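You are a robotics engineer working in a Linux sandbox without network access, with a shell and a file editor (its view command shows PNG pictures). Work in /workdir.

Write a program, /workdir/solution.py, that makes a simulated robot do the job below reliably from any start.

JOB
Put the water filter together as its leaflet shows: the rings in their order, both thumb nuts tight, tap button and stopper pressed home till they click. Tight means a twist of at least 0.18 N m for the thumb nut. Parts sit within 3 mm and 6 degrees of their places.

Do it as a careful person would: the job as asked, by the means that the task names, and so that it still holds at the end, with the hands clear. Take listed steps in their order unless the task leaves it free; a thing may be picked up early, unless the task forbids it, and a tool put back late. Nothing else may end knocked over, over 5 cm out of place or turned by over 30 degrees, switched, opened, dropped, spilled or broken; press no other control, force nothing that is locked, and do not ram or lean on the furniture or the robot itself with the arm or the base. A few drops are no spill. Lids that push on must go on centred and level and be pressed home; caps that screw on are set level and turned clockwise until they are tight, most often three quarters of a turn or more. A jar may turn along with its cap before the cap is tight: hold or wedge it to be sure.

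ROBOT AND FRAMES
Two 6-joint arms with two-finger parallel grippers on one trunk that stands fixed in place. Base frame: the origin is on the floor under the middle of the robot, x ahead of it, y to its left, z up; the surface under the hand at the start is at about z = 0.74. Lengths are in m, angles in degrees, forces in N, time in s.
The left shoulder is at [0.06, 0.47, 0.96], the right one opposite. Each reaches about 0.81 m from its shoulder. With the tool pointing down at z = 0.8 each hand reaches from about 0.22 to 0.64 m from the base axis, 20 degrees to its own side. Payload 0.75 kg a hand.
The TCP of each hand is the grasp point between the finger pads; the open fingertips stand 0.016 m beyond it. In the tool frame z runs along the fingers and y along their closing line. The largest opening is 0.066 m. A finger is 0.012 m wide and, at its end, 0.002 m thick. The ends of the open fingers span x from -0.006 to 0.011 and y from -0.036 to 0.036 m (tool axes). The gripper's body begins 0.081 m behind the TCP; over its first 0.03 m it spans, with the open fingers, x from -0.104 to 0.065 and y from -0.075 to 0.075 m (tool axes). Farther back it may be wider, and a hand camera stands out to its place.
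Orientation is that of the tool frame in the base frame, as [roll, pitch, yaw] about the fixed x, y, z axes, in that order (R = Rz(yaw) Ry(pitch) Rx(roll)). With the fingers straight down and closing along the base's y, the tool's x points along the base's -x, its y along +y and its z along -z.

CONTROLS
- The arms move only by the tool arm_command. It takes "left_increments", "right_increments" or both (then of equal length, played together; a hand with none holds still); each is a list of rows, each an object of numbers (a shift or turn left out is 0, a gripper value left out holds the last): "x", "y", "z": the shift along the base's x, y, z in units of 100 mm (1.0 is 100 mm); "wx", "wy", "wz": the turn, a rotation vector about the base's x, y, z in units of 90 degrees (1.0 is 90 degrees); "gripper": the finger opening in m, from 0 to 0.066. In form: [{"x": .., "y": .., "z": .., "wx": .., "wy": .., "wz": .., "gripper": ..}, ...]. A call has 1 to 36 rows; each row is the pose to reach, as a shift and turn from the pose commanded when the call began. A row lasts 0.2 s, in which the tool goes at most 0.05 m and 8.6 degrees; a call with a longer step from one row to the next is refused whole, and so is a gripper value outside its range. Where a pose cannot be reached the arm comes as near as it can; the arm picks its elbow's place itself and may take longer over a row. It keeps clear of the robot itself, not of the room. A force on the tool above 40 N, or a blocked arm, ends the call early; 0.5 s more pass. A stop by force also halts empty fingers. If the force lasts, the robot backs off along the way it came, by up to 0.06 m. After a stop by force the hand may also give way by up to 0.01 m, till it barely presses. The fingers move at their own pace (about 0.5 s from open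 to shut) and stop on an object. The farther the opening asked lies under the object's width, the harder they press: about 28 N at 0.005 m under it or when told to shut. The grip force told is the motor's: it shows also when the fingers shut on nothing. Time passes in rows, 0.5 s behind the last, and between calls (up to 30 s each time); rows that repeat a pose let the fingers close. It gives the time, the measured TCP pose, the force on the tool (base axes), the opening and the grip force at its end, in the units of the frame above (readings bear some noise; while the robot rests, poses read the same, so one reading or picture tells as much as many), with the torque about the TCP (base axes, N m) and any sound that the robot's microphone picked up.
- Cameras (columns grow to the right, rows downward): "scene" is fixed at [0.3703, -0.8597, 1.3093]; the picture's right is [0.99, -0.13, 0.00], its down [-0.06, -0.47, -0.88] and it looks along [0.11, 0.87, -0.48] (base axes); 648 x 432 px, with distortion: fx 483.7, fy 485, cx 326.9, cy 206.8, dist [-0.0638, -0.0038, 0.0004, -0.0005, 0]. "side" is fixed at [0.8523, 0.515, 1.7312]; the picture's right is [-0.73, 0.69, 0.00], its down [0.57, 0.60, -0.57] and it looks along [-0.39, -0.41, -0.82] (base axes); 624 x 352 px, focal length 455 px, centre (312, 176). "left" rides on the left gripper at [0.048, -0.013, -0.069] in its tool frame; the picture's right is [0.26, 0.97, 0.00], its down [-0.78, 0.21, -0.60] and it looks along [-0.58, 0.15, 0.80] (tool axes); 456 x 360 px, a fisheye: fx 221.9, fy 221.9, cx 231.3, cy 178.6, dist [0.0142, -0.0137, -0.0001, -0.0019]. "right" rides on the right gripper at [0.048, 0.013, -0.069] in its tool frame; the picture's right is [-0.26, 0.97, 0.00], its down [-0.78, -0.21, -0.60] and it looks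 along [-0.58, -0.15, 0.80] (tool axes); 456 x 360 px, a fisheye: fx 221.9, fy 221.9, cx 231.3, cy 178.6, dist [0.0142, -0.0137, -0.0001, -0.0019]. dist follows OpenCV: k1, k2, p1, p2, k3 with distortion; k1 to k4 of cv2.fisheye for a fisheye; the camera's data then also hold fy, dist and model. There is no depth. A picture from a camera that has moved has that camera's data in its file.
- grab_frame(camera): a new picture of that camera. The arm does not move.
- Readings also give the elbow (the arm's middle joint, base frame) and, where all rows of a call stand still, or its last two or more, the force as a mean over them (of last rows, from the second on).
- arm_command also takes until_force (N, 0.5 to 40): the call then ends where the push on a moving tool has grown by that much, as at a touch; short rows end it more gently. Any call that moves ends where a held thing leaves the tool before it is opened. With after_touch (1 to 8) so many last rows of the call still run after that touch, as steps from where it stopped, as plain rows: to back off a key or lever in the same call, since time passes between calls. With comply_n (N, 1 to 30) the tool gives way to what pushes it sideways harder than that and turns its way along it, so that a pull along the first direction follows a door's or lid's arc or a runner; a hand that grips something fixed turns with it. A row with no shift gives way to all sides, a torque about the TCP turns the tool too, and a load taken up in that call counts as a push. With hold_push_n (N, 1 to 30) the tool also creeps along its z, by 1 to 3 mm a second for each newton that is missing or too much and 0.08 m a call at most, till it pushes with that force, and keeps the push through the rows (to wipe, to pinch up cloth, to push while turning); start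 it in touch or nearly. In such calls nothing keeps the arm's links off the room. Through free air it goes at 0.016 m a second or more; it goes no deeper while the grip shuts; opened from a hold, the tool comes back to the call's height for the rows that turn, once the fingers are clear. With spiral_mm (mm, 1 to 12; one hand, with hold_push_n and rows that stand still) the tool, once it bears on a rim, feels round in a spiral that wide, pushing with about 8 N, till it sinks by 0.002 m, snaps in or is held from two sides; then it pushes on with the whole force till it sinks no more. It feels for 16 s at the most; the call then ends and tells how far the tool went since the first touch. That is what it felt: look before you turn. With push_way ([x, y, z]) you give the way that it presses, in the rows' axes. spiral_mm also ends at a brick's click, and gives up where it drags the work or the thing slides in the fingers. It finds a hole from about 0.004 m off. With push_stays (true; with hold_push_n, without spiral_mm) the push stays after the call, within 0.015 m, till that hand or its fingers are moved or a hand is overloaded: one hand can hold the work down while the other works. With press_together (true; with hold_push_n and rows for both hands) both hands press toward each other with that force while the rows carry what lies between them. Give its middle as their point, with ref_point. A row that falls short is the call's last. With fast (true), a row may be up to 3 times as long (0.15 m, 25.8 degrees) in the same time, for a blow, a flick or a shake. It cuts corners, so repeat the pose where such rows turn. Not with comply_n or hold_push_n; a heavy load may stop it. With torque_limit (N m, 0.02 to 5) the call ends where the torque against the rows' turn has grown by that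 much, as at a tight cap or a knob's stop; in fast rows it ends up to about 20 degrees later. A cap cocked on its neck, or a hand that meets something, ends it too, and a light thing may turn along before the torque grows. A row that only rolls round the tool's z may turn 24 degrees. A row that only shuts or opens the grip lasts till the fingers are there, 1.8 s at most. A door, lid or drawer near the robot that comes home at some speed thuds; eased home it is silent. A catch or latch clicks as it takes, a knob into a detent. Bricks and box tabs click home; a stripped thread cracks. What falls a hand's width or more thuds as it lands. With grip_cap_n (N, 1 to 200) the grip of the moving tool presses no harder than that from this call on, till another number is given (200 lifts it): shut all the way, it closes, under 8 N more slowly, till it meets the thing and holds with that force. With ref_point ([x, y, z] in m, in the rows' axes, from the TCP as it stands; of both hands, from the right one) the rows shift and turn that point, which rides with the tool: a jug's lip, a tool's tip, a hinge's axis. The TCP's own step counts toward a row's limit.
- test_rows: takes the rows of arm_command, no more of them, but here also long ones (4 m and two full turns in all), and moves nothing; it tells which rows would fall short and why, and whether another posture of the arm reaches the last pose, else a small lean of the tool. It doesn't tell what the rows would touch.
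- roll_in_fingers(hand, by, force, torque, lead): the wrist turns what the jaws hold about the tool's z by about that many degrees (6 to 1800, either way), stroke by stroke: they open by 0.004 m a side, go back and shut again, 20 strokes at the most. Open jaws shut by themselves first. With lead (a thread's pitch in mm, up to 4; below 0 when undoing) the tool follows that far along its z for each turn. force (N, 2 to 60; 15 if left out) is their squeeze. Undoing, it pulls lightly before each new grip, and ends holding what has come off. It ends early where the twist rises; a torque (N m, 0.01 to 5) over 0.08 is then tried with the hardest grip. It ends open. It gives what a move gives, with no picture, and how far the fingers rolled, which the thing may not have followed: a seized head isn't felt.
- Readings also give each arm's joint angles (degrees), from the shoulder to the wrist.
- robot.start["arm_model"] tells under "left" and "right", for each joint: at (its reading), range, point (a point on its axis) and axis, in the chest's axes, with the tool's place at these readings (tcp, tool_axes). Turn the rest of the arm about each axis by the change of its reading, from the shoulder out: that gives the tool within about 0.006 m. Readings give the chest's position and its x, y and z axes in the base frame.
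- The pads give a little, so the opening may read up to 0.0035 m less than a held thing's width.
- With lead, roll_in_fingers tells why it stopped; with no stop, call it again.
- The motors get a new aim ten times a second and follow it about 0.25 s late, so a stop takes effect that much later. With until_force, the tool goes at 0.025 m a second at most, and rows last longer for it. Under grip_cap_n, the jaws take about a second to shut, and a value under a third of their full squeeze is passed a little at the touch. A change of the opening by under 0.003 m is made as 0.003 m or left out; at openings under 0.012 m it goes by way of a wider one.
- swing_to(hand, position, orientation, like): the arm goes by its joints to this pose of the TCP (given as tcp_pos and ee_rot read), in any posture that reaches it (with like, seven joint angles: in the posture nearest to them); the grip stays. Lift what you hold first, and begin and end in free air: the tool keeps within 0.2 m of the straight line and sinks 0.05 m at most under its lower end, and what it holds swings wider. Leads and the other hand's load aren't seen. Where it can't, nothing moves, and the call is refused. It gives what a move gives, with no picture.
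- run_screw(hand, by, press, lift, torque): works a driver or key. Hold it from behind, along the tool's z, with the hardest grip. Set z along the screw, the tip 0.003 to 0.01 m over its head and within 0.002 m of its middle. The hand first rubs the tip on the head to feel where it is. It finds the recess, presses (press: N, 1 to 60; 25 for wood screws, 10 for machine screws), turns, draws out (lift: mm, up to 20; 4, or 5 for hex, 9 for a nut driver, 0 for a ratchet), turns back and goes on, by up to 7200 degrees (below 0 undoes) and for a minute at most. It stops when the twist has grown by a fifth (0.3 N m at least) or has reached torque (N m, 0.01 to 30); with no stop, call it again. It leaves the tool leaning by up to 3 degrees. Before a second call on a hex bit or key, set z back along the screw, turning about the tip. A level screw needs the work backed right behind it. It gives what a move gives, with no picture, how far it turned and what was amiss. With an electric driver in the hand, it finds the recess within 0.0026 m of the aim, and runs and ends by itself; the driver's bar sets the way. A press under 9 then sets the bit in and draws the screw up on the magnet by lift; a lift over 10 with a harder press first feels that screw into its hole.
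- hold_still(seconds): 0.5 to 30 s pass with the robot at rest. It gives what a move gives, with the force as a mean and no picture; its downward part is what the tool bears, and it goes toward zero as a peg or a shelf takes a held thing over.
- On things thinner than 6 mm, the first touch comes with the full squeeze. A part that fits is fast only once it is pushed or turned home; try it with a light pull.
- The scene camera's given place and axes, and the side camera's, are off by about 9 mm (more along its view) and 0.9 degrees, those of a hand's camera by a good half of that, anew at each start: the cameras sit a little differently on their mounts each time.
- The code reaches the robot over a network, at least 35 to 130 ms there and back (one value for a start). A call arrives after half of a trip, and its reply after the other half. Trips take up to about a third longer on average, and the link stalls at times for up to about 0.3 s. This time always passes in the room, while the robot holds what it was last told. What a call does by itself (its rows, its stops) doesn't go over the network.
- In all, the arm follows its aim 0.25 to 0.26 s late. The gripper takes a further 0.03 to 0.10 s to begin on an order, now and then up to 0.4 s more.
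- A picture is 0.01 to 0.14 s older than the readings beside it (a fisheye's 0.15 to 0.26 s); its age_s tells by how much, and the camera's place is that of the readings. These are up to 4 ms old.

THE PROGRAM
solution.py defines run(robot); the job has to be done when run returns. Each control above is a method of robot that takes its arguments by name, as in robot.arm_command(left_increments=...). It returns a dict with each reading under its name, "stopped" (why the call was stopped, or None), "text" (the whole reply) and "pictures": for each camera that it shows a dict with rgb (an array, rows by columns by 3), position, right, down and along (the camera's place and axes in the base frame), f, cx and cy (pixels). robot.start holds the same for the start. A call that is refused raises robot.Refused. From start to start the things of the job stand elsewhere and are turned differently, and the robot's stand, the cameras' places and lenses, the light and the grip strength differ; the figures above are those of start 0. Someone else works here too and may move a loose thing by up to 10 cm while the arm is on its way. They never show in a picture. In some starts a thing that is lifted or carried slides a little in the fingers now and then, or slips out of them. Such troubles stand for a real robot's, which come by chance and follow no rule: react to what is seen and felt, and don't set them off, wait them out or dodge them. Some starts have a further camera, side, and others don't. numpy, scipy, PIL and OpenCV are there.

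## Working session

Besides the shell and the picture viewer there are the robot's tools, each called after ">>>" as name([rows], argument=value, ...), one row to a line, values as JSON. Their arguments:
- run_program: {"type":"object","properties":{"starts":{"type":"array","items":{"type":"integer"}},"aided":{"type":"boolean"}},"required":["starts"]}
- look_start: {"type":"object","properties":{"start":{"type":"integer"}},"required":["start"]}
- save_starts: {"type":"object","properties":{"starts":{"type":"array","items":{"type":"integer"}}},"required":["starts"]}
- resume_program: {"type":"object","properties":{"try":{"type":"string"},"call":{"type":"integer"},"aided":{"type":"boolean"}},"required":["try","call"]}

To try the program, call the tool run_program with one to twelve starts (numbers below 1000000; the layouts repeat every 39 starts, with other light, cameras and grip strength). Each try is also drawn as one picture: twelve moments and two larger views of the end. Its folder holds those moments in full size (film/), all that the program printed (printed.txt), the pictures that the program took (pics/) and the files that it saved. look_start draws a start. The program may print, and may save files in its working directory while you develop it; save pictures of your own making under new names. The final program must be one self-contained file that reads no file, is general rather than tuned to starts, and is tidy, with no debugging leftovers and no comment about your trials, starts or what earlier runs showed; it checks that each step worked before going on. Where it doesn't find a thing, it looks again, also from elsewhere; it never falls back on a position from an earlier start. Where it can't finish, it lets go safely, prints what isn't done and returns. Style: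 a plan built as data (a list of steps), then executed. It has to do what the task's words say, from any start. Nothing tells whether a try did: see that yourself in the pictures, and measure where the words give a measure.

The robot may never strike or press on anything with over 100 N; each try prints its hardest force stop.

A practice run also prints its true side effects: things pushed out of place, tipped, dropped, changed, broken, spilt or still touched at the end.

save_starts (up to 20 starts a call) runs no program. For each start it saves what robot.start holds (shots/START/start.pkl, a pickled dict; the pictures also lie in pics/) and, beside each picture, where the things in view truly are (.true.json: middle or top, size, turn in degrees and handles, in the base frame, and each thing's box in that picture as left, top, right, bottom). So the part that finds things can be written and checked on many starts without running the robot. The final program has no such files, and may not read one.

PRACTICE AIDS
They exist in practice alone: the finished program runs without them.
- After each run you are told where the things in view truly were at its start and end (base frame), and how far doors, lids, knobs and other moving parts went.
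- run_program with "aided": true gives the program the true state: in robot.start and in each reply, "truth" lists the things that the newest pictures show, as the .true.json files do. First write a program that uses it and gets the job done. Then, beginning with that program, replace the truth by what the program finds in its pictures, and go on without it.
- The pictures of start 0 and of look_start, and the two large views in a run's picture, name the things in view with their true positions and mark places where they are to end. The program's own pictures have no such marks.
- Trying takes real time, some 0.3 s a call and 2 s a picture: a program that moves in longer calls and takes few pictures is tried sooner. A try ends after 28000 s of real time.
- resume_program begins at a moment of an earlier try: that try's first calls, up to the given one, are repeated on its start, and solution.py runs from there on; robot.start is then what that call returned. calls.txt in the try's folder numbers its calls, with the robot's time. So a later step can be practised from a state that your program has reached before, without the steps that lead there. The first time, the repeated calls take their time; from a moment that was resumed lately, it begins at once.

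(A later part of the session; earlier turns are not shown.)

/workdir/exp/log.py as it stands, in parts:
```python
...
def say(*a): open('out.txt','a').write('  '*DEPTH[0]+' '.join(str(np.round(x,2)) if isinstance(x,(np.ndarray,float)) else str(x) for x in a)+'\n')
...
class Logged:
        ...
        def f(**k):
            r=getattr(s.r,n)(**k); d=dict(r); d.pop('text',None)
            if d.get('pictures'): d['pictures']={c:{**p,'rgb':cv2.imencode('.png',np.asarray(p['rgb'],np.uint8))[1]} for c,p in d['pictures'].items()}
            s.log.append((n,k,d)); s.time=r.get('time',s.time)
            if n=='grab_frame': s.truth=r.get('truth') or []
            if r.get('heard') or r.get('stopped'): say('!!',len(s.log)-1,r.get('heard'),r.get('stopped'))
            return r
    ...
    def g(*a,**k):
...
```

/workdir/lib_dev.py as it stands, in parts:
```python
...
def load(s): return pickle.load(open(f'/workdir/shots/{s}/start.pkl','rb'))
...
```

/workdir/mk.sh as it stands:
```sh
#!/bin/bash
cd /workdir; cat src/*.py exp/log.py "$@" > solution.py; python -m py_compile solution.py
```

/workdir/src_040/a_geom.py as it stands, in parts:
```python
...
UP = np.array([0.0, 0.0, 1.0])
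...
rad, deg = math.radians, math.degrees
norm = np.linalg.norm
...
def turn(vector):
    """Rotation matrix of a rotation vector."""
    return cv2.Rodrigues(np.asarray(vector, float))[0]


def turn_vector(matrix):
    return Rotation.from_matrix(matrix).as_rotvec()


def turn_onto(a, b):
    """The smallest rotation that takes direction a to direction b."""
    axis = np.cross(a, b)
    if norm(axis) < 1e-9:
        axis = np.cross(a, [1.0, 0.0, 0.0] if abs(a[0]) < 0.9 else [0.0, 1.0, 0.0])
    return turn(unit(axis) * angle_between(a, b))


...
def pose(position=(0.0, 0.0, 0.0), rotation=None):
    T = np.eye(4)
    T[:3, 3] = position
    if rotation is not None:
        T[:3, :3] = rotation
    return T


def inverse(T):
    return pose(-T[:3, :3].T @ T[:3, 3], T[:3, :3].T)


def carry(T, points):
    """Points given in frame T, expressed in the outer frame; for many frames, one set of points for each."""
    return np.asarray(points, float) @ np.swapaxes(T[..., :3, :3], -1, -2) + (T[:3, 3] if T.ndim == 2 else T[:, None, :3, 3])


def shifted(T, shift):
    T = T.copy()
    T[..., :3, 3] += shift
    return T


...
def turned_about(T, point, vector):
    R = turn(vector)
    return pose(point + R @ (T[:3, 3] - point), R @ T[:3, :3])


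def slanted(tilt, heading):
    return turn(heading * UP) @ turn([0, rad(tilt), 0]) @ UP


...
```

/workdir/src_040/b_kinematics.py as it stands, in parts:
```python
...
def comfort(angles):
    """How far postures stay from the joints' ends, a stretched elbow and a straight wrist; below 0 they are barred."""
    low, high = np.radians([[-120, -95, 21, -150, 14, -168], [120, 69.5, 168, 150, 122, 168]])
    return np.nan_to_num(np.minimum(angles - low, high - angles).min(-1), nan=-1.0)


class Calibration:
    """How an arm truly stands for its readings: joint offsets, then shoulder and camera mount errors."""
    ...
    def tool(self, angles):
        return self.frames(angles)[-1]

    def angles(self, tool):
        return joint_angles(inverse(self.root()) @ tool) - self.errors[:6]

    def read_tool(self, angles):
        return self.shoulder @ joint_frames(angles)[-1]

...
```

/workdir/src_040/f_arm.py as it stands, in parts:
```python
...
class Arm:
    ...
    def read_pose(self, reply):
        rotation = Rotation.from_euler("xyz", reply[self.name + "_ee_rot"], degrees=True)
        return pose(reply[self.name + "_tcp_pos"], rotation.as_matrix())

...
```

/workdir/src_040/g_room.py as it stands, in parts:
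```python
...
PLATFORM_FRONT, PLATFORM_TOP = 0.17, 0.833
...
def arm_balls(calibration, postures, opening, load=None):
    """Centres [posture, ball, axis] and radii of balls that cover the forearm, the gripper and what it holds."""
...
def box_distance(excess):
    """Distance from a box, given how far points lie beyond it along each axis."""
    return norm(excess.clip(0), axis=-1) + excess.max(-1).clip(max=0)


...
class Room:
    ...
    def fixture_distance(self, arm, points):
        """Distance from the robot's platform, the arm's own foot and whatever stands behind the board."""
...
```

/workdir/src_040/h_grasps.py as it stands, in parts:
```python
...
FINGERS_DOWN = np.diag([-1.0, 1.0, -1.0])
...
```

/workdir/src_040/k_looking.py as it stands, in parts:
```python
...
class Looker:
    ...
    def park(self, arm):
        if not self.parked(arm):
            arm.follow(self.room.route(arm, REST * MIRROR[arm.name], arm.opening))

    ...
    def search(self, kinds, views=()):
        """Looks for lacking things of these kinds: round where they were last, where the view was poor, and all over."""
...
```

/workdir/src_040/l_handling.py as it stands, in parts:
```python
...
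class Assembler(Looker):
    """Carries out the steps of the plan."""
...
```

```bash
cd /workdir; grep -l "held thing left" runs/0[34]*/out.txt; for f in $(grep -l "held thing left" runs/0[34]*/out.txt); do grep -B6 -A14 "held thing left" $f | cut -c1-160 | head -40; echo; done; cat src/i_*.py | sed -n 130,266p
```

```text
runs/037_start20/out.txt
runs/039_start0/out.txt
  =lower 0.0006136  
  =check  1 miss[0.2 0.4 0. ] a0.84 true[-0.7, 1.8, 0.2]t0 
tighten [871 1469s] tighten a thumb nut 39
  =plan_stroke right  128deg lean42 
  =base_stands  True a0.44 
  =close_in 0.0008254 aside[-0.2 -0.4] 
  !! 928 None stopped in row 14 (right hand): the held thing left the tool; the commanded pose is now the measured one
  XX tighten Trouble the thumb nut does not turn tight
recover [933 1614s] 
find_base_again [936 1618s] 
  =measure_base  False [542.3 -41.1] -179.0 a0.13 
  =measure_base  True [544.  -67.6] 163.6 a0.42 
  =measure_base  True [544.1 -67.7] 163.7 a0.52 
tighten [1014 1809s] tighten a thumb nut 39
  =plan_stroke right  128deg lean24 
  XX tighten LinAlgError SVD did not converge
Traceback (most recent call last):
  File "solution.py", line 2086, in run
    try: _run(robot)
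         ~~~~^^^^^^^
  File "solution.py", line 2000, in run

  search [646 1108s] 
  rec 0.5427 ceramic candle[302.1, -108.7, 783.0]t0
  =inspect ceramic candle[302.1, -108.7, 783.0]t0 from ceramic candle[302.5, -109.0, 783.0]t0 true[-1.1, -0.3, -0.0]t0 
  =plan_move left lean24 c0.4 ->FINAL  
  pick [659 1148s] ceramic candle[302.1, -108.7, 783.0]t0 left lean24 c0.4 ->FINAL
    =close_in 0.0007195 aside[ 0.1 -0.1] 
    !! 674 None stopped in row 6 (left hand): the held thing left the tool; the commanded pose is now the measured one
    XX pick Stopped the left arm was stopped: stopped in row 6 (left hand): the held thing left the tool; the commanded pose is now the measured one
recover [675 1178s] 
find_base_again [679 1183s] 
  =measure_base  True [437.1  95.3] 177.4 a0.59 
fit [695 1230s] fit a ceramic candle 39
  search [695 1230s] 
  rec 0.531 ceramic candle[303.9, -103.6, 783.1]t0
  =inspect ceramic candle[303.9, -103.6, 783.1]t0 from ceramic candle[304.1, -103.7, 783.0]t0 true[-0.9, -0.4, -0.1]t0 
  =plan_move left lean24 c0.4 ->FINAL  
  pick [710 1274s] ceramic candle[303.9, -103.6, 783.1]t0 left lean24 c0.4 ->FINAL
    =close_in -0.000468 aside[-0.7  0.2] 
    =see_in_hand  [ 6.2  0.5 22.9] ax[-23.9  -0.2] a0.73 op53.6 
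  =see_in_hand  [ 6.4  0.5 22.6] ax[-23.7  -0.1] a0.97 op53.6 
  =base_stands  True a0.57 
  line_up [727 1305s] left fit a ceramic candle 39

        middle, score = np.array([0, 0, (BOARD + TABLE) / 2]), 0.0
        for axis, half in zip(axes, BOARD_SIZE):
            along = overhead.cells.reshape(-1, 2) @ axis[:2] / overhead.CELL + 500
            rise = np.convolve(np.bincount(along.round().astype(int), slopes @ axis[:2], 1000), [1, 2, 1], "same")
            span = round(2 * half / overhead.CELL)
            both = np.sqrt(rise[:-span].clip(0) * -rise[span:].clip(max=0))
            middle, score = middle + axis * ((both.argmax() - 500) * overhead.CELL + half), score + both.max()
        fits.append((score, pose(middle, turn(heading * UP))))
    return max(fits, key=lambda fit: fit[0])[1]


def find_backdrop(room, views):
    """The wide pale areas behind the board, such as the leaflet, as a tree of places."""
    overhead = Overhead(views, [thing for thing in room.things if thing.kind.radius > 0.025])
    pale = overhead.mean(TABLE + 0.004, lambda picture, pixels: picture.sample(pixels, picture.likeness("white")))[0] > 0.3
    pale &= room.beyond_board(np.dstack([overhead.cells, pale]))[..., :2].max(-1) > 0.01
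    for thing in room.things:
        pale &= norm(overhead.cells - thing.place[:2], axis=-1) > thing.kind.radius * (1 + 0.5 * (thing.kind is TANK))
    pale = cv2.morphologyEx(pale.astype(np.uint8), cv2.MORPH_OPEN, np.ones((14, 14))) > 0
    return cKDTree(np.vstack([overhead.cells[pale & (overhead.cells[..., 0] > BACK_OF_TABLE)], WORK_AREA[1]]))


def best_views(views, point, others, count):
    """The views that show a point from nearest by."""
    rated = []
    for view in views:
        local = carry(inverse(view.camera()), point + CORNERS)
        rated.append(view.sees(local, others, view.camera()).mean() ** 2 / norm(local[0]))
    return [views[index] for index in np.argsort(rated)[::-1][:count] if rated[index] > 0]


def find_base(views, overhead):
    """The base by its top rim, set so that its rods fall on dark spots and its tap on the side that shows one."""
    place = overhead.peaks(overhead.circles(overhead.edges(BOARD + 0.135), 0.087, 0.003), 0)[0]
    poses = np.array([spun(heading) for heading in np.radians(np.arange(180))])
    poses = np.vstack([shifted(poses, [*place + 0.001 * (np.array(step) - 8), BOARD]) for step in np.ndindex(17, 17)])
    dark = sum(overhead.mean(BOARD + height, lambda picture, pixels: 255 - picture.sample(pixels)[..., 2])[0]
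               for height in (0.15, 0.18, 0.21))
    dark = cv2.morphologyEx(dark, cv2.MORPH_TOPHAT, np.ones((9, 9)))
    best = poses[overhead.at(dark, carry(poses, RODS.tubes[:, [4, 5, 2]])).prod(1).argmax()]
    bases = [Thing(BASE, best @ spun(heading), STANDING) for heading in (0, math.pi)]
    for base in bases:
        adjust(views, [base], (2, 2))
    return max(bases, key=lambda base: agreement(views, Thing(TAP, base.pose), [base]))


def recognise(room, views, kinds, place, thorough=True, guess=None):
    """The part that fits best at a place, lying flat or in any other way, and its score. A guess comes with close views."""
    views = views if guess else best_views(views, np.r_[place[:2], PART_HEIGHT], room.things, 6)
    others = [other for other in room.things if norm(other.place[:2] - place[:2]) < other.kind.extent + 0.15]
    inset = -room.beyond_board(np.r_[place[:2], BOARD])[:2].max()

    def fitted(thing, reaches):
        return refit(views, thing, others, reaches) - room.misfit(thing), thing

    def best(trials):
        rough = sorted((fitted(thing, (10, 6, 3) if guess else (5, 3)) for thing in trials), key=lambda fit: -fit[0])
        return max((fitted(thing, (3, 2, 2)) for _, thing in rough[:4]), key=lambda fit: fit[0])

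    flat = best([Thing(kind, lying(kind, place, axis, BOARD if inset > 0 else TABLE), FLAT if thorough or inset > 0.008 else LOOSE)
                 for kind in kinds for axis in (UP, -UP)[:2 - kind.two_faced]])
    if not thorough or flat[0] > 0.68 and not -0.03 < inset < 0.004 and not guess:
        return flat
    other = best([Thing(kind, lying(kind, place, slanted(tilt, heading), BOARD if inset > 0.01 else TABLE), LOOSE)
                  for kind in ([flat[1].kind] if flat[0] > 0.68 else kinds) for tilt in (25, 52, 90, 130, 160)[:5 - 2 * kind.two_faced]
                  for heading in HEADINGS[::1 + (tilt > 135)]] + [replace(guess, spread=LOOSE) for guess in [guess] if guess])
    score, thing = other if other[0] > flat[0] + 0.03 and 5 < tilt_of(other[1].pose) < 175 or other[0] > flat[0] + 0.15 else flat
    if thing.kind.two_faced and thing.axis[2] < 0:
        thing.pose = nudged(thing.pose, [0, 0, 0, math.pi, 0, 0])
    return score, thing


def find_large(room, views):
    """Adds the base, the tank and the lid to the room, where they are not known yet."""
    overhead = Overhead(views, [thing for thing in room.things if thing.kind is BASE])
    if room.lacks(BASE):
        room.things.append(find_base(views, overhead))
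    for kind, rim in ((TANK, TANK.top), (LID, -0.005)):
        if room.lacks(kind):
            score = overhead.circles(overhead.edges(BOARD - 0.002 + rim - kind.bottom), kind.radius - 0.001, 0.004)
            for place in [place for place in overhead.peaks(score, 0.15) if room.gap_at(place) > 0.03][:1]:
                thing = Thing(kind, lying(kind, place, UP, BOARD - 0.002), LOOSE)
                if refit(views, thing, room.things) > 0.35:
                    room.things.append(thing)


def likely_places(room, views):
    """Places where unknown small parts may lie, the likeliest first, each with the colour seen there."""
    overhead = Overhead(views, [thing for thing in room.things if thing.kind in (BASE, LID)])
    low, high = overhead.edges(BOARD + 0.015), overhead.edges(BOARD + 0.059)
    patches = np.array([overhead.patches(colour, PART_HEIGHT, 0.016) for colour in TINTS])
    coloured = patches.max(0) + 0.7 * (overhead.circles(low, 0.02, 0.002) + overhead.circles(low, 0.0055, 0.0015))
    white = overhead.patches("white", BOARD + 0.027, 0.026) + maximum_filter(
        overhead.circles(high, 0.0266, 0.002) + overhead.circles(high, 0.004, 0.002), 3)
    return ([(place, TINTS[np.argmax([overhead.at(layer, place[None]) for layer in patches])]) for place in overhead.peaks(coloured, 0.3)]
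            + [(place, "white") for place in overhead.peaks(white, 0.4)])


def find_small(room, views, thorough=True):
    """Adds the small parts that the views show and that are not known yet. Gives the places that stay in doubt."""
    doubtful = []
    for place, colour in likely_places(room, views):
        kinds = [kind for kind in KINDS if kind.colour == colour and room.lacks(kind)]
        if kinds and room.gap_at(place) > 0.004 and sum(each == colour for _, each, _ in doubtful) < 4:
            score, thing = recognise(room, views, kinds, place, thorough)
            if score > (0.5 if thorough else 0.4):
                room.things.append(thing)
            else:
                doubtful.append((score, colour, thing))
    return [thing for _, _, thing in sorted(doubtful, key=lambda fit: -fit[0]) if room.lacks(thing.kind)]


def take_stock(room, views):
    """Calibrates the arms on the views of a survey, and finds the board and the things."""
    calibrations = [arm.calibration for arm in room.arms]
    calibrate_roughly(views)
    for thorough in (False, True):
        room.things, room.board = [], find_board(Overhead(views))
        find_large(room, views)
        doubtful = find_small(room, views, thorough)
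        marks = [thing for thing in room.things if thorough or thing.kind not in (BASE, CANDLE)]
        adjust(views, marks, (2, 2, 2) if thorough else (4, 3, 3, 2, 2), room.things, True, calibrations)
    room.backdrop = find_backdrop(room, views)
    return doubtful


def hidden_places(room, views):
    """The places on and round the board that the views show worst."""
    overhead = Overhead(views, room.around())
    seen = overhead.mean(PART_HEIGHT, lambda picture, pixels: 1)[1]
    cells = np.dstack([overhead.cells, seen])
    open_ground = np.all(room.beyond_board(cells)[..., :2] < 0.07, axis=-1) & (cells[..., 0] > PLATFORM_FRONT + 0.03)
    for thing in room.around():
        open_ground &= norm(overhead.cells - thing.place[:2], axis=-1) > thing.kind.radius + 0.012
    return overhead.peaks(fftconvolve(open_ground / (1 + seen), overhead.band(-1, 0.03)[0], "same"), 0.15, 0.12)
```

```bash
cd /workdir; cat src/i_*.py | sed -n 1,128p; cat ed.py
```

```text
# ---------------------------------------------------------------- finding things

WORK_AREA = np.array([[0.16, -0.68], [0.78, 0.68]])
PART_HEIGHT = 0.759


def on_level(camera, rays, height):
    """Where rays (camera frame) meet a level plane, and how far away."""
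    ways = np.einsum("...ij,...j->...i", camera[..., :3, :3], rays)
    distance = (camera[..., 2, 3] - height) / np.maximum(-ways[..., 2], 1e-3)
    return camera[..., :2, 3] + distance[..., None] * ways[..., :2], distance


def colour_spots(view):
    """The colour and the ray of each patch that could be a small part."""
    camera, spots = view.camera(), []
    for number, colour in enumerate(TINTS):
        mask = (view.picture.likeness(colour) > 0.5).astype(np.uint8)
        for contour in cv2.findContours(mask, cv2.RETR_LIST, cv2.CHAIN_APPROX_NONE)[0]:
            if 20 < len(contour) < 200 and cv2.contourArea(contour, True) < -0.055 * len(contour) ** 2:
                rays = view.picture.rays(contour)
                ray = unit(rays.mean(0))
                place, distance = on_level(camera, ray, PART_HEIGHT)
                if (0.009 < norm(rays - ray, axis=1).mean() * distance < 0.034 and distance < 0.55
                        and np.all((place > WORK_AREA[0]) & (place < WORK_AREA[1])) and view.sees(rays, (), camera).all()):
                    spots.append((number, ray))
    return spots


def calibrate_roughly(views):
    """Finds the joint offsets at which the colour spots of different views fall together on the table."""
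    arms = list({id(view.calibration): view.calibration for view in views}.values())
    spots = [(number, colour, ray) for number, view in enumerate(views) for colour, ray in colour_spots(view)]
    number, colour, rays = (np.array(column) for column in zip(*spots))
    owner = np.array([arms.index(views[each].calibration) for each in number])
    angles = np.array([views[each].angles for each in number])
    first, second = np.nonzero((number[:, None] < number) & (colour[:, None] == colour))

    def scatter(offsets, width, pairs):
        places = np.zeros((len(rays), 2))
        for index, (arm, offset) in enumerate(zip(arms, offsets.reshape(-1, 6))):
            own = owner == index
            places[own] = on_level(arm.tool(angles[own] + offset * arm.spread[:6]) @ arm.mount(), rays[own], PART_HEIGHT)[0]
        gaps = ((places[first[pairs]] - places[second[pairs]]) ** 2).sum(1)
        return 0.25 * offsets @ offsets - np.exp(-0.5 * gaps / width ** 2).sum()

    offsets = np.zeros((len(arms), 6))
    for index in range(len(arms)):
        pairs = (owner[first] == index) & (owner[second] == index)
        trials = np.tile(offsets, (7 ** 3, 1, 1))
        trials[:, index, 3:] = 0.8 * (np.indices((7, 7, 7)).reshape(3, -1).T - 3)
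        offsets = min(trials, key=lambda trial: scatter(trial.ravel(), 0.015, pairs))
    for width in (0.012, 0.006):
        offsets = minimize(scatter, offsets.ravel(), (width, slice(None)), tol=0.05).x
    for arm, offset in zip(arms, offsets.reshape(-1, 6)):
        arm.errors[:6] += offset * arm.spread[:6]


class Overhead:
    """Many views laid over each other on level planes, as maps of the work area."""

    CELL = 0.002

    def __init__(self, views, others=()):
        self.views, self.masks = views, []
        self.cells = np.stack(np.meshgrid(*(np.arange(*span, self.CELL) for span in WORK_AREA.T), indexing="ij"), -1)
        for view in views:
            camera, picture = view.camera(), view.picture
            pixels = np.stack(np.meshgrid(np.arange(1.5, picture.width, 4), np.arange(1.5, picture.height, 4)), -1)
            rays = picture.rays(pixels)
            clear = view.sees(rays * on_level(camera, rays, PART_HEIGHT)[1][:, None].clip(0, 1), others, camera)
            self.masks.append(cv2.erode(clear.reshape(pixels.shape[:2]).astype(np.float32), None))

    def mean(self, height, measure):
        """The mean over the views of measure(picture, pixels) at a height, and how well each cell is seen."""
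        points = np.dstack([self.cells, np.full(self.cells.shape[:2], height)]).astype(np.float32)
        total = weights = 0.0
        for view, mask in zip(self.views, self.masks):
            camera = view.camera()
            local = (points - camera[:3, 3].astype(np.float32)) @ camera[:3, :3].astype(np.float32)
            pixels = view.picture.project(local)
            sharpness = (0.33 * max(camera[2, 3] - height, 0) / (local ** 2).sum(-1)) ** 2
            weight = view.picture.sample((pixels - 1.5) / 4, mask) * sharpness.clip(0, 2) * (sharpness > 0.04)
            total, weights = total + weight * measure(view.picture, pixels), weights + weight
        return total / (weights + 0.15), weights

    def at(self, layer, points):
        return map_coordinates(layer, np.moveaxis((points[..., :2] - WORK_AREA[0]) / self.CELL, -1, 0), order=1)

    def band(self, inner, outer):
        """A ring-shaped filter that sums to 1, and the direction of each of its cells as a complex number."""
        reach = int(outer / self.CELL) + 2
        offsets = self.CELL * np.arange(-reach, reach + 1)
        offsets = offsets[:, None] + 1j * offsets
        ring = (np.minimum(abs(offsets) - inner, outer - abs(offsets)) / self.CELL + 0.5).clip(0, 1)
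        return ring / ring.sum(), np.exp(1j * np.angle(offsets))

    def edges(self, height):
        """Strength of the edges, with twice their direction as the phase."""
        def measure(picture, pixels):
            down, right = np.gradient(picture.sample(pixels), axis=(0, 1))
            tensor = ((down + 1j * right) ** 2).mean(-1)
            return tensor / (abs(tensor) + 6.0 ** 2)
        return self.mean(height, measure)[0]

    def circles(self, edges, radius, slack):
        """For each cell, how well the edges follow a circle round it."""
        ring, direction = self.band(radius - slack, radius + slack)
        return fftconvolve(edges, ring / direction ** 2, "same").real

    def patches(self, colour, height, radius):
        """For each cell, how much of a colour there is in a disc round it, wide areas of that colour left out."""
        likeness = self.mean(height, lambda picture, pixels: picture.sample(pixels, picture.likeness(colour)))[0]
        likeness = cv2.morphologyEx(likeness, cv2.MORPH_TOPHAT, (self.band(-1, 0.036)[0] > 0).astype(np.uint8))
        return fftconvolve(likeness, self.band(-1, 0.8 * radius)[0], "same")

    def peaks(self, score, least, apart=0.025):
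        """The places of the score's peaks, the highest first."""
        top = (score == cv2.dilate(score, np.ones((2 * int(apart / self.CELL / 1.4) + 1,) * 2))) & (score > least)
        return self.cells[top][np.argsort(-score[top])]


def find_board(overhead):
    """The board's pose: the rectangle of its size that stands out brightest from the table."""
    shade = overhead.mean(BOARD, lambda picture, pixels: np.log(picture.sample(pixels)[..., 1:].sum(-1) + 40))[0]
    slopes = np.dstack(np.gradient(shade)).reshape(-1, 2).clip(-0.1, 0.1)
    fits = []
    for heading in np.radians(np.arange(-20, 20.1, 0.25)):
def sub(p,a,b,end=None):
    p='/workdir/src/'+[f for f in __import__('os').listdir('/workdir/src') if f[0]==p][0] if len(p)==1 else p
    s=open(p).read()
    if end is not None:
        assert s.count(a)==1,(p,a,s.count(a)); i=s.index(a); j=s.index(end,i+1) if end else len(s); s=s[:i]+b+s[j:]
    else:
        assert s.count(a)==1,(p,a,s.count(a)); s=s.replace(a,b)
    open(p,'w').write(s)
```

```bash
cd /workdir; cat > exp/e40.py <<'E'

def _run(robot):
    w=Assembler(robot); arm=w.arms[1]; q=np.radians([-13.96,6.84,148.37,17.58,42.76,127.14]); T0=arm.calibration.read_tool(q)
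    here=arm.read_pose(robot.start)
    def test(T):
        rows=[]
        for X in (shifted(T,0.08*UP),T):
            s,v=X[:3,3]-here[:3,3],turn_vector(X[:3,:3]@here[:3,:3].T); rows.append(dict(zip(("x","y","z","wx","wy","wz"),np.r_[s/0.1,v/rad(90)].round(6).tolist())))
        r=robot.r.test_rows(right_increments=rows); return r['text']
    for dz in (0.03,0.01,0,-0.005,-0.02): say(dz,test(shifted(T0,dz*UP))[:400])
    for dx in (0.005,0.01,0.02,0.04): say('dx',dx,test(shifted(T0,[dx,0,-0.02]))[:300])
    for a in (-90,-60,-30,30,60,90,180): say('spin',a,test(shifted(turned_about(T0,T0[:3,3],rad(a)*UP),[0,0,-0.02]))[:300])
E
./mk.sh exp/e40.py
```

```text
(no output)
```

>>> run_program(starts=[13], aided=true)

```text
start 13: the program ran to its end; ended at 2 s after 16 calls; force stops 0; side effects: none; picture: runs/041_start13/film.png
truly, at the start (base frame, m): filter base middle [0.423, -0.016, 0.861], turned -93.0 degrees; rubber seat middle [0.343, 0.244, 0.756], turned -140.0 degrees; mineral ring middle [0.388, 0.328, 0.761], turned -6.0 degrees; upper tank middle [0.542, 0.218, 0.804], turned -82.0 degrees; carbon ring middle [0.257, 0.237, 0.761], turned 65.0 degrees; ceramic candle middle [0.244, 0.421, 0.778], turned 21.0 degrees; rubber seat middle [0.263, -0.301, 0.756], turned 156.0 degrees; mineral ring middle [0.223, -0.461, 0.756], turned 135.0 degrees; carbon ring middle [0.265, -0.043, 0.761], turned -33.0 degrees; sand ring middle [0.385, 0.415, 0.761], turned -9.0 degrees; sand ring middle [0.275, -0.12, 0.761], turned -93.0 degrees; ceramic candle middle [0.247, -0.21, 0.783], turned 71.0 degrees; tank lid middle [0.492, -0.373, 0.769], turned -69.0 degrees; thumb nut middle [0.461, 0.352, 0.76], turned -96.0 degrees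; thumb nut middle [0.313, -0.234, 0.76], turned 54.0 degrees; filler stopper middle [0.42, -0.168, 0.764], turned 27.0 degrees
truly, at the end (base frame, m): filter base middle [0.423, -0.016, 0.861], turned -93.0 degrees; rubber seat middle [0.343, 0.244, 0.756], turned -140.0 degrees; mineral ring middle [0.388, 0.328, 0.761], turned -6.0 degrees; upper tank middle [0.542, 0.218, 0.804], turned -82.0 degrees; carbon ring middle [0.257, 0.237, 0.761], turned 65.0 degrees; ceramic candle middle [0.244, 0.421, 0.778], turned 21.0 degrees; rubber seat middle [0.263, -0.301, 0.756], turned 156.0 degrees; mineral ring middle [0.223, -0.461, 0.756], turned 135.0 degrees; carbon ring middle [0.265, -0.043, 0.761], turned -33.0 degrees; sand ring middle [0.385, 0.415, 0.761], turned -9.0 degrees; sand ring middle [0.275, -0.12, 0.761], turned -93.0 degrees; ceramic candle middle [0.247, -0.21, 0.783], turned 71.0 degrees; tank lid middle [0.492, -0.373, 0.769], turned -69.0 degrees; thumb nut middle [0.461, 0.352, 0.76], turned -96.0 degrees; thumb nut middle [0.313, -0.234, 0.76], turned 54.0 degrees; filler stopper middle [0.42, -0.168, 0.764], turned 27.0 degrees
```

```bash
cd /workdir; cat runs/041_start13/out.txt | cut -c1-420
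```

```text
0.03 every row is in reach
0.01 every row is in reach
0 every row is in reach
-0.0 every row is in reach
-0.02 right hand would fall short: row 2 (row 2: the arm would meet the robot's body; short by 0.008 m and 0.0 degrees; no clear posture reaches the last pose from here; it does with the tool turned by [13.0, 6.0, -2.0] degrees about the base axes)
dx 0.0 every row is in reach
dx 0.01 every row is in reach
dx 0.02 every row is in reach
dx 0.04 every row is in reach
spin -90 right hand would fall short: row 1, 2 (row 1: the arm would meet the robot's body; short by 0.011 m and 4.0 degrees; no clear posture reaches the last pose from here; it does with the tool turned by [-13.0, 27.0, 3.0] degrees about the base axes)
spin -60 right hand would fall short: row 1, 2 (row 1: joint 6 at its end (1 is at the shoulder); short by 0.012 m and 5.0 degrees; no clear posture reaches the last pose from here; it does with the tool turned by [-5.0, 28.0, 9.0] degrees about the base axes)
spin -30 right hand would fall short: row 1, 2 (row 1: joint 6 at its end (1 is at the shoulder); short by 0.045 m and 22.0 degrees; no clear posture reaches the last pose from here; it does with the tool turned by [2.0, 14.0, 5.0] degrees about the base axes)
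spin 30 every row is in reach
spin 60 every row is in reach
spin 90 every row is in reach
spin 180 right hand would fall short: row 2 (row 2: the arm would meet the robot's body; short by 0.062 m and 0.0 degrees; no clear posture reaches the last pose from here; it does with the tool turned by [-11.0, 26.0, -10.0] degrees about the base axes)
cpu 0.92
```

```bash
cd /workdir; cat > exp/e41.py <<'E'

def _run(robot):
    w=Assembler(robot); arm=w.arms[1]; room=w.room; room.board=pose([0.45,0,0.746]); dice=np.random.default_rng(1); out=[]
    w.park(arm); here=arm.read_pose(arm.reply); q0=arm.angles
    while len(out)<900:
        p=dice.uniform([0.18,-0.62,0.755],[0.34,-0.15,0.84]); R=turn_onto(UP,slanted(dice.uniform(0,60),dice.uniform(0,7)))@FINGERS_DOWN@turn(dice.uniform(0,7)*UP)
        q=arm.calibration.angles(pose(p,R))
        if comfort(q)<0: continue
        P,rr=arm_balls(arm.calibration,q[None],0.056); d=(room.fixture_distance(arm,P)-rr).min()
        if not 0<d<0.05 or (P[0,:,2]-rr).min()<0.738: continue
        rows=[]
        for X in arm.calibration.read_tool(np.linspace(q0,q,7)[1:]):
            s,v=X[:3,3]-here[:3,3],turn_vector(X[:3,:3]@here[:3,:3].T); rows.append(dict(zip(("x","y","z","wx","wy","wz"),np.r_[s/0.1,v/rad(90)].round(6).tolist())))
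        try: out.append((q,d,robot.r.test_rows(right_increments=rows)['text']))
        except robot.Refused as e: out.append((q,d,'refused '+str(e)))
    pickle.dump(out,open('tests.pkl','wb'))
E
./mk.sh exp/e41.py
```

```text
(no output)
```

>>> run_program(starts=[13], aided=true)

```text
start 13: the program ran to its end; ended at 98 s after 901 calls; force stops 0; side effects: none; picture: runs/042_start13/film.png
truly, at the start (base frame, m): filter base middle [0.423, -0.016, 0.861], turned -93.0 degrees; rubber seat middle [0.343, 0.244, 0.756], turned -140.0 degrees; mineral ring middle [0.388, 0.328, 0.761], turned -6.0 degrees; upper tank middle [0.542, 0.218, 0.804], turned -82.0 degrees; carbon ring middle [0.257, 0.237, 0.761], turned 65.0 degrees; ceramic candle middle [0.244, 0.421, 0.778], turned 21.0 degrees; rubber seat middle [0.263, -0.301, 0.756], turned 156.0 degrees; mineral ring middle [0.223, -0.461, 0.756], turned 135.0 degrees; carbon ring middle [0.265, -0.043, 0.761], turned -33.0 degrees; sand ring middle [0.385, 0.415, 0.761], turned -9.0 degrees; sand ring middle [0.275, -0.12, 0.761], turned -93.0 degrees; ceramic candle middle [0.247, -0.21, 0.783], turned 71.0 degrees; tank lid middle [0.492, -0.373, 0.769], turned -69.0 degrees; thumb nut middle [0.461, 0.352, 0.76], turned -96.0 degrees; thumb nut middle [0.313, -0.234, 0.76], turned 54.0 degrees; filler stopper middle [0.42, -0.168, 0.764], turned 27.0 degrees
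truly, at the end (base frame, m): filter base middle [0.423, -0.016, 0.861], turned -93.0 degrees; rubber seat middle [0.343, 0.244, 0.756], turned -140.0 degrees; mineral ring middle [0.388, 0.328, 0.761], turned -6.0 degrees; upper tank middle [0.542, 0.218, 0.804], turned -82.0 degrees; carbon ring middle [0.257, 0.237, 0.761], turned 65.0 degrees; ceramic candle middle [0.244, 0.421, 0.778], turned 21.0 degrees; rubber seat middle [0.263, -0.301, 0.756], turned 156.0 degrees; mineral ring middle [0.223, -0.461, 0.756], turned 135.0 degrees; carbon ring middle [0.265, -0.043, 0.761], turned -33.0 degrees; sand ring middle [0.385, 0.415, 0.761], turned -9.0 degrees; sand ring middle [0.275, -0.12, 0.761], turned -93.0 degrees; ceramic candle middle [0.247, -0.21, 0.783], turned 71.0 degrees; tank lid middle [0.492, -0.373, 0.769], turned -69.0 degrees; thumb nut middle [0.461, 0.352, 0.76], turned -96.0 degrees; thumb nut middle [0.313, -0.234, 0.76], turned 54.0 degrees; filler stopper middle [0.42, -0.168, 0.764], turned 27.0 degrees
```

```bash
cd /workdir; cat > y6.py <<'E'
from dev import *
import re,collections
O=pickle.load(open('runs/042_start13/tests.pkl','rb'))
print(collections.Counter(re.sub(r'[-\d., ]+',' ',t)[:130] for q,d,t in O).most_common(8))
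c=Calibration([0.06,-0.47,0.96],np.eye(4))
bad=np.array(['body' in t and re.search(r'short: row [\d, ]*6',t) is not None for q,d,t in O]); good=np.array(['every row' in t for q,d,t in O]); D=np.array([d for q,d,t in O]); Q=np.array([q for q,d,t in O])
for lo in np.arange(0,0.05,0.005): m=(D>lo)&(D<lo+0.005); print(round(lo*1e3),m.sum(),bad[m].sum(),good[m].sum())
P,rr=arm_balls(c,Q,0.056); sh=c.shoulder[:3,3]
for i in np.flatnonzero(bad)[np.argsort(-D[bad])][:25]:
    p=P[i]; f=box_distance(np.stack([norm(p[:,:2]-sh[:2],axis=-1)-0.075,p[:,2]-sh[2]-0.04],-1))-rr; g=box_distance(p[:,::2]-[PLATFORM_FRONT,PLATFORM_TOP])-rr; T=inverse(c.tool(Q[i]))
    print(round(D[i]*1e3),'foot',round(f.min()*1e3),(p[f.argmin()]*1e3).round(),(carry(T,p[f.argmin()])*1e3).round(),'plat',round(g.min()*1e3),(p[g.argmin()]*1e3).round(),re.search(r'short by (\S+)',O[i][2])[1],np.degrees(Q[i]).round())
E
python y6.py
```

```text
[('every row is in reach', 782), ('right hand would fall short: row (row : joint at its end ( is at the shoulder); short by m and degrees; another posture of the arm', 62), ("right hand would fall short: row (row : the arm would meet the robot's body; short by m and degrees; no clear posture reaches the ", 33), ("right hand would fall short: row (row : the arm would meet the robot's body; short by m and degrees; another posture of the arm re", 15), ('right hand would fall short: row (row : joint at its end ( is at the shoulder); short by m and degrees; no clear posture reaches t', 5), ("right hand would fall short: row (row : the arm can't take that pose from this posture; short by m and degrees; another posture of", 3)]
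0 91 21 63
5 99 11 80
10 104 6 91
15 92 3 83
20 88 0 79
25 91 5 78
30 91 2 78
35 96 0 91
40 81 0 76
45 67 0 63
32 foot 76 [ 211. -480.  768.] [ -4. -33.   9.] plat 40 [ 210. -487.  764.] 0.014 [  19.   35.  129.  -26.   74. -163.]
31 foot 74 [ 209. -474.  751.] [-2. 30. 16.] plat 39 [ 209. -474.  751.] 0.02 [-17.  37. 126.  18.  74. 154.]
30 foot 84 [ 205. -582.  896.] [ -92.    9. -119.] plat 38 [ 212. -608.  795.] 0.011 [-41.  33. 129.  33.  68. 149.]
29 foot 78 [ 179. -601.  910.] [ -92.   -9. -119.] plat 38 [ 211. -634.  810.] 0.017 [-42.  21. 134.  19.  56. 137.]
28 foot 121 [ 223. -580.  768.] [ -2. -30.  16.] plat 36 [ 209. -680.  794.] 0.024 [-43.  27. 125.   3.  62. 142.]
26 foot 45 [ 191. -532.  916.] [ -92.    9. -119.] plat 34 [ 208. -513.  819.] 0.012 [-31.  26. 138.  41.  70. 141.]
26 foot 175 [ 195. -290. 1167.] [-222.  172. -305.] plat 34 [ 204. -162.  747.] 0.032 [  53.   36.  104.   13.   69. -142.]
20 foot 28 [ 177. -466.  881.] [ 51.  -9. -79.] plat 32 [ 194. -400.  860.] 0.006 [  6. -10. 160.  -1.  26.   1.]
20 foot 107 [ 212. -572.  781.] [ -2. -30.  16.] plat 28 [ 198. -625.  758.] 0.023 [-42.  29. 123.   0.  70. 145.]
16 foot 25 [ 159. -527. 1052.] [ -24.   11. -254.] plat 24 [ 194. -502.  847.] 0.003 [ -30.  -10.  163.   73.   26. -155.]
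15 foot 34 [ 115. -591.  959.] [ -92.   -9. -119.] plat 23 [ 193. -643.  838.] 0.016 [-42. -10. 150.  -2.  41. 143.]
14 foot 22 [ 169. -490.  893.] [ 51.  -9. -79.] plat 38 [ 173. -475.  885.] 0.005 [ 17. -12. 163. -54.  41.  72.]
12 foot 20 [ 153. -396.  918.] [ -92.    9. -119.] plat 26 [ 200. -371.  830.] 0.012 [  44.   14.  146.  -43.   59. -120.]
11 foot 59 [ 193. -486.  800.] [-2. 28. 16.] plat 20 [ 190. -429.  790.] 0.02 [  10.   20.  136.   -3.   68. -167.]
11 foot 22 [ 156. -441.  919.] [ 20.  73. -98.] plat 19 [ 182. -429.  851.] 0.005 [ 36.  -5. 155. -43.  48. -26.]
10 foot 24 [ 170. -446.  871.] [ 51.  -9. -79.] plat 18 [ 171. -429.  865.] 0.014 [ 24.  -2. 159. -36.  33.  60.]
9 foot 24 [ 163. -473.  884.] [ 20.  73. -98.] plat 17 [ 176. -444.  853.] 0.004 [ 20.  -5. 161. -65.  32.  -3.]
9 foot 17 [ 151. -399.  886.] [ -92.    9. -119.] plat 26 [ 191. -486.  854.] 0.013 [ 20.  -5. 160. -50.  26. -81.]
8 foot 156 [ 194. -282.  764.] [-2. 30. 16.] plat 16 [ 186. -224.  753.] 0.033 [  46.   33.  116.   17.   69. -149.]
8 foot 17 [ 153. -493.  885.] [ 20. -73. -98.] plat 16 [ 173. -516.  853.] 0.016 [-32.  -4. 161.  61.  45. -12.]
8 foot 20 [ 158. -456.  904.] [-20. -73. -98.] plat 16 [ 181. -403.  848.] 0.008 [ 10. -14. 159.  21.  27.  71.]
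8 foot 16 [ 163. -488.  894.] [ 51.   9. -79.] plat 16 [ 181. -541.  849.] 0.01 [-22.  -5. 156.  24.  43. -41.]
7 foot 166 [ 215. -286.  795.] [-2. 30. 16.] plat 15 [ 185. -234.  789.] 0.02 [  49.   31.  110.    8.   80. -162.]
6 foot 14 [ 169. -441.  914.] [ -92.   -9. -119.] plat 16 [ 189. -364.  834.] 0.003 [ 25.   1. 151.  -3.  29. 166.]
6 foot 30 [ 168. -485.  896.] [ 20.  73. -80.] plat 14 [ 183. -490.  843.] 0.006 [-20.  -3. 153.  12.  38. -79.]
```

```bash
cd /workdir; cat >> y6.py <<'E'
print('-----')
real=bad&np.array(['no clear' in t for q,d,t in O])
F=lambda r,top:(box_distance(np.stack([norm(P[...,:2]-sh[:2],axis=-1)-r,P[...,2]-top],-1))-rr-0.008).min(1)
for r,top in product((0.085,0.095,0.1,0.105,0.11),(1.0,0.93)):
    ok=F(r,top)>0; print(r,top,'bad left',(ok&real).sum(),'of',real.sum(),'good lost',(~ok&good).sum(),[ (np.degrees(Q[i,2]).round(),round(D[i]*1e3)) for i in np.flatnonzero(ok&real)][:8])
E
python y6.py | sed -n '/-----/,$p' | sed 's/np.float64//g'
```

```text
-----
0.085 1.0 bad left 23 of 33 good lost 1 [((163.0), 16), ((156.0), 1), ((118.0), 1), ((153.0), 6), ((163.0), 14), ((158.0), 1), ((154.0), 3), ((143.0), 2)]
0.085 0.93 bad left 24 of 33 good lost 0 [((163.0), 16), ((156.0), 1), ((118.0), 1), ((153.0), 6), ((163.0), 14), ((158.0), 1), ((154.0), 3), ((143.0), 2)]
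0.095 1.0 bad left 13 of 33 good lost 14 [((156.0), 1), ((118.0), 1), ((153.0), 6), ((158.0), 1), ((143.0), 2), ((153.0), 1), ((151.0), 5), ((142.0), 2)]
0.095 0.93 bad left 15 of 33 good lost 11 [((163.0), 16), ((156.0), 1), ((118.0), 1), ((153.0), 6), ((158.0), 1), ((143.0), 2), ((166.0), 4), ((153.0), 1)]
0.1 1.0 bad left 11 of 33 good lost 31 [((156.0), 1), ((118.0), 1), ((158.0), 1), ((143.0), 2), ((153.0), 1), ((142.0), 2), ((119.0), 1), ((131.0), 0)]
0.1 0.93 bad left 11 of 33 good lost 24 [((156.0), 1), ((118.0), 1), ((158.0), 1), ((143.0), 2), ((153.0), 1), ((142.0), 2), ((119.0), 1), ((131.0), 0)]
0.105 1.0 bad left 9 of 33 good lost 45 [((118.0), 1), ((158.0), 1), ((143.0), 2), ((153.0), 1), ((142.0), 2), ((119.0), 1), ((131.0), 0), ((124.0), 0)]
0.105 0.93 bad left 9 of 33 good lost 39 [((118.0), 1), ((158.0), 1), ((143.0), 2), ((153.0), 1), ((142.0), 2), ((119.0), 1), ((131.0), 0), ((124.0), 0)]
0.11 1.0 bad left 8 of 33 good lost 63 [((118.0), 1), ((158.0), 1), ((143.0), 2), ((142.0), 2), ((119.0), 1), ((131.0), 0), ((124.0), 0), ((143.0), 0)]
0.11 0.93 bad left 8 of 33 good lost 55 [((118.0), 1), ((158.0), 1), ((143.0), 2), ((142.0), 2), ((119.0), 1), ((131.0), 0), ((124.0), 0), ((143.0), 0)]
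```

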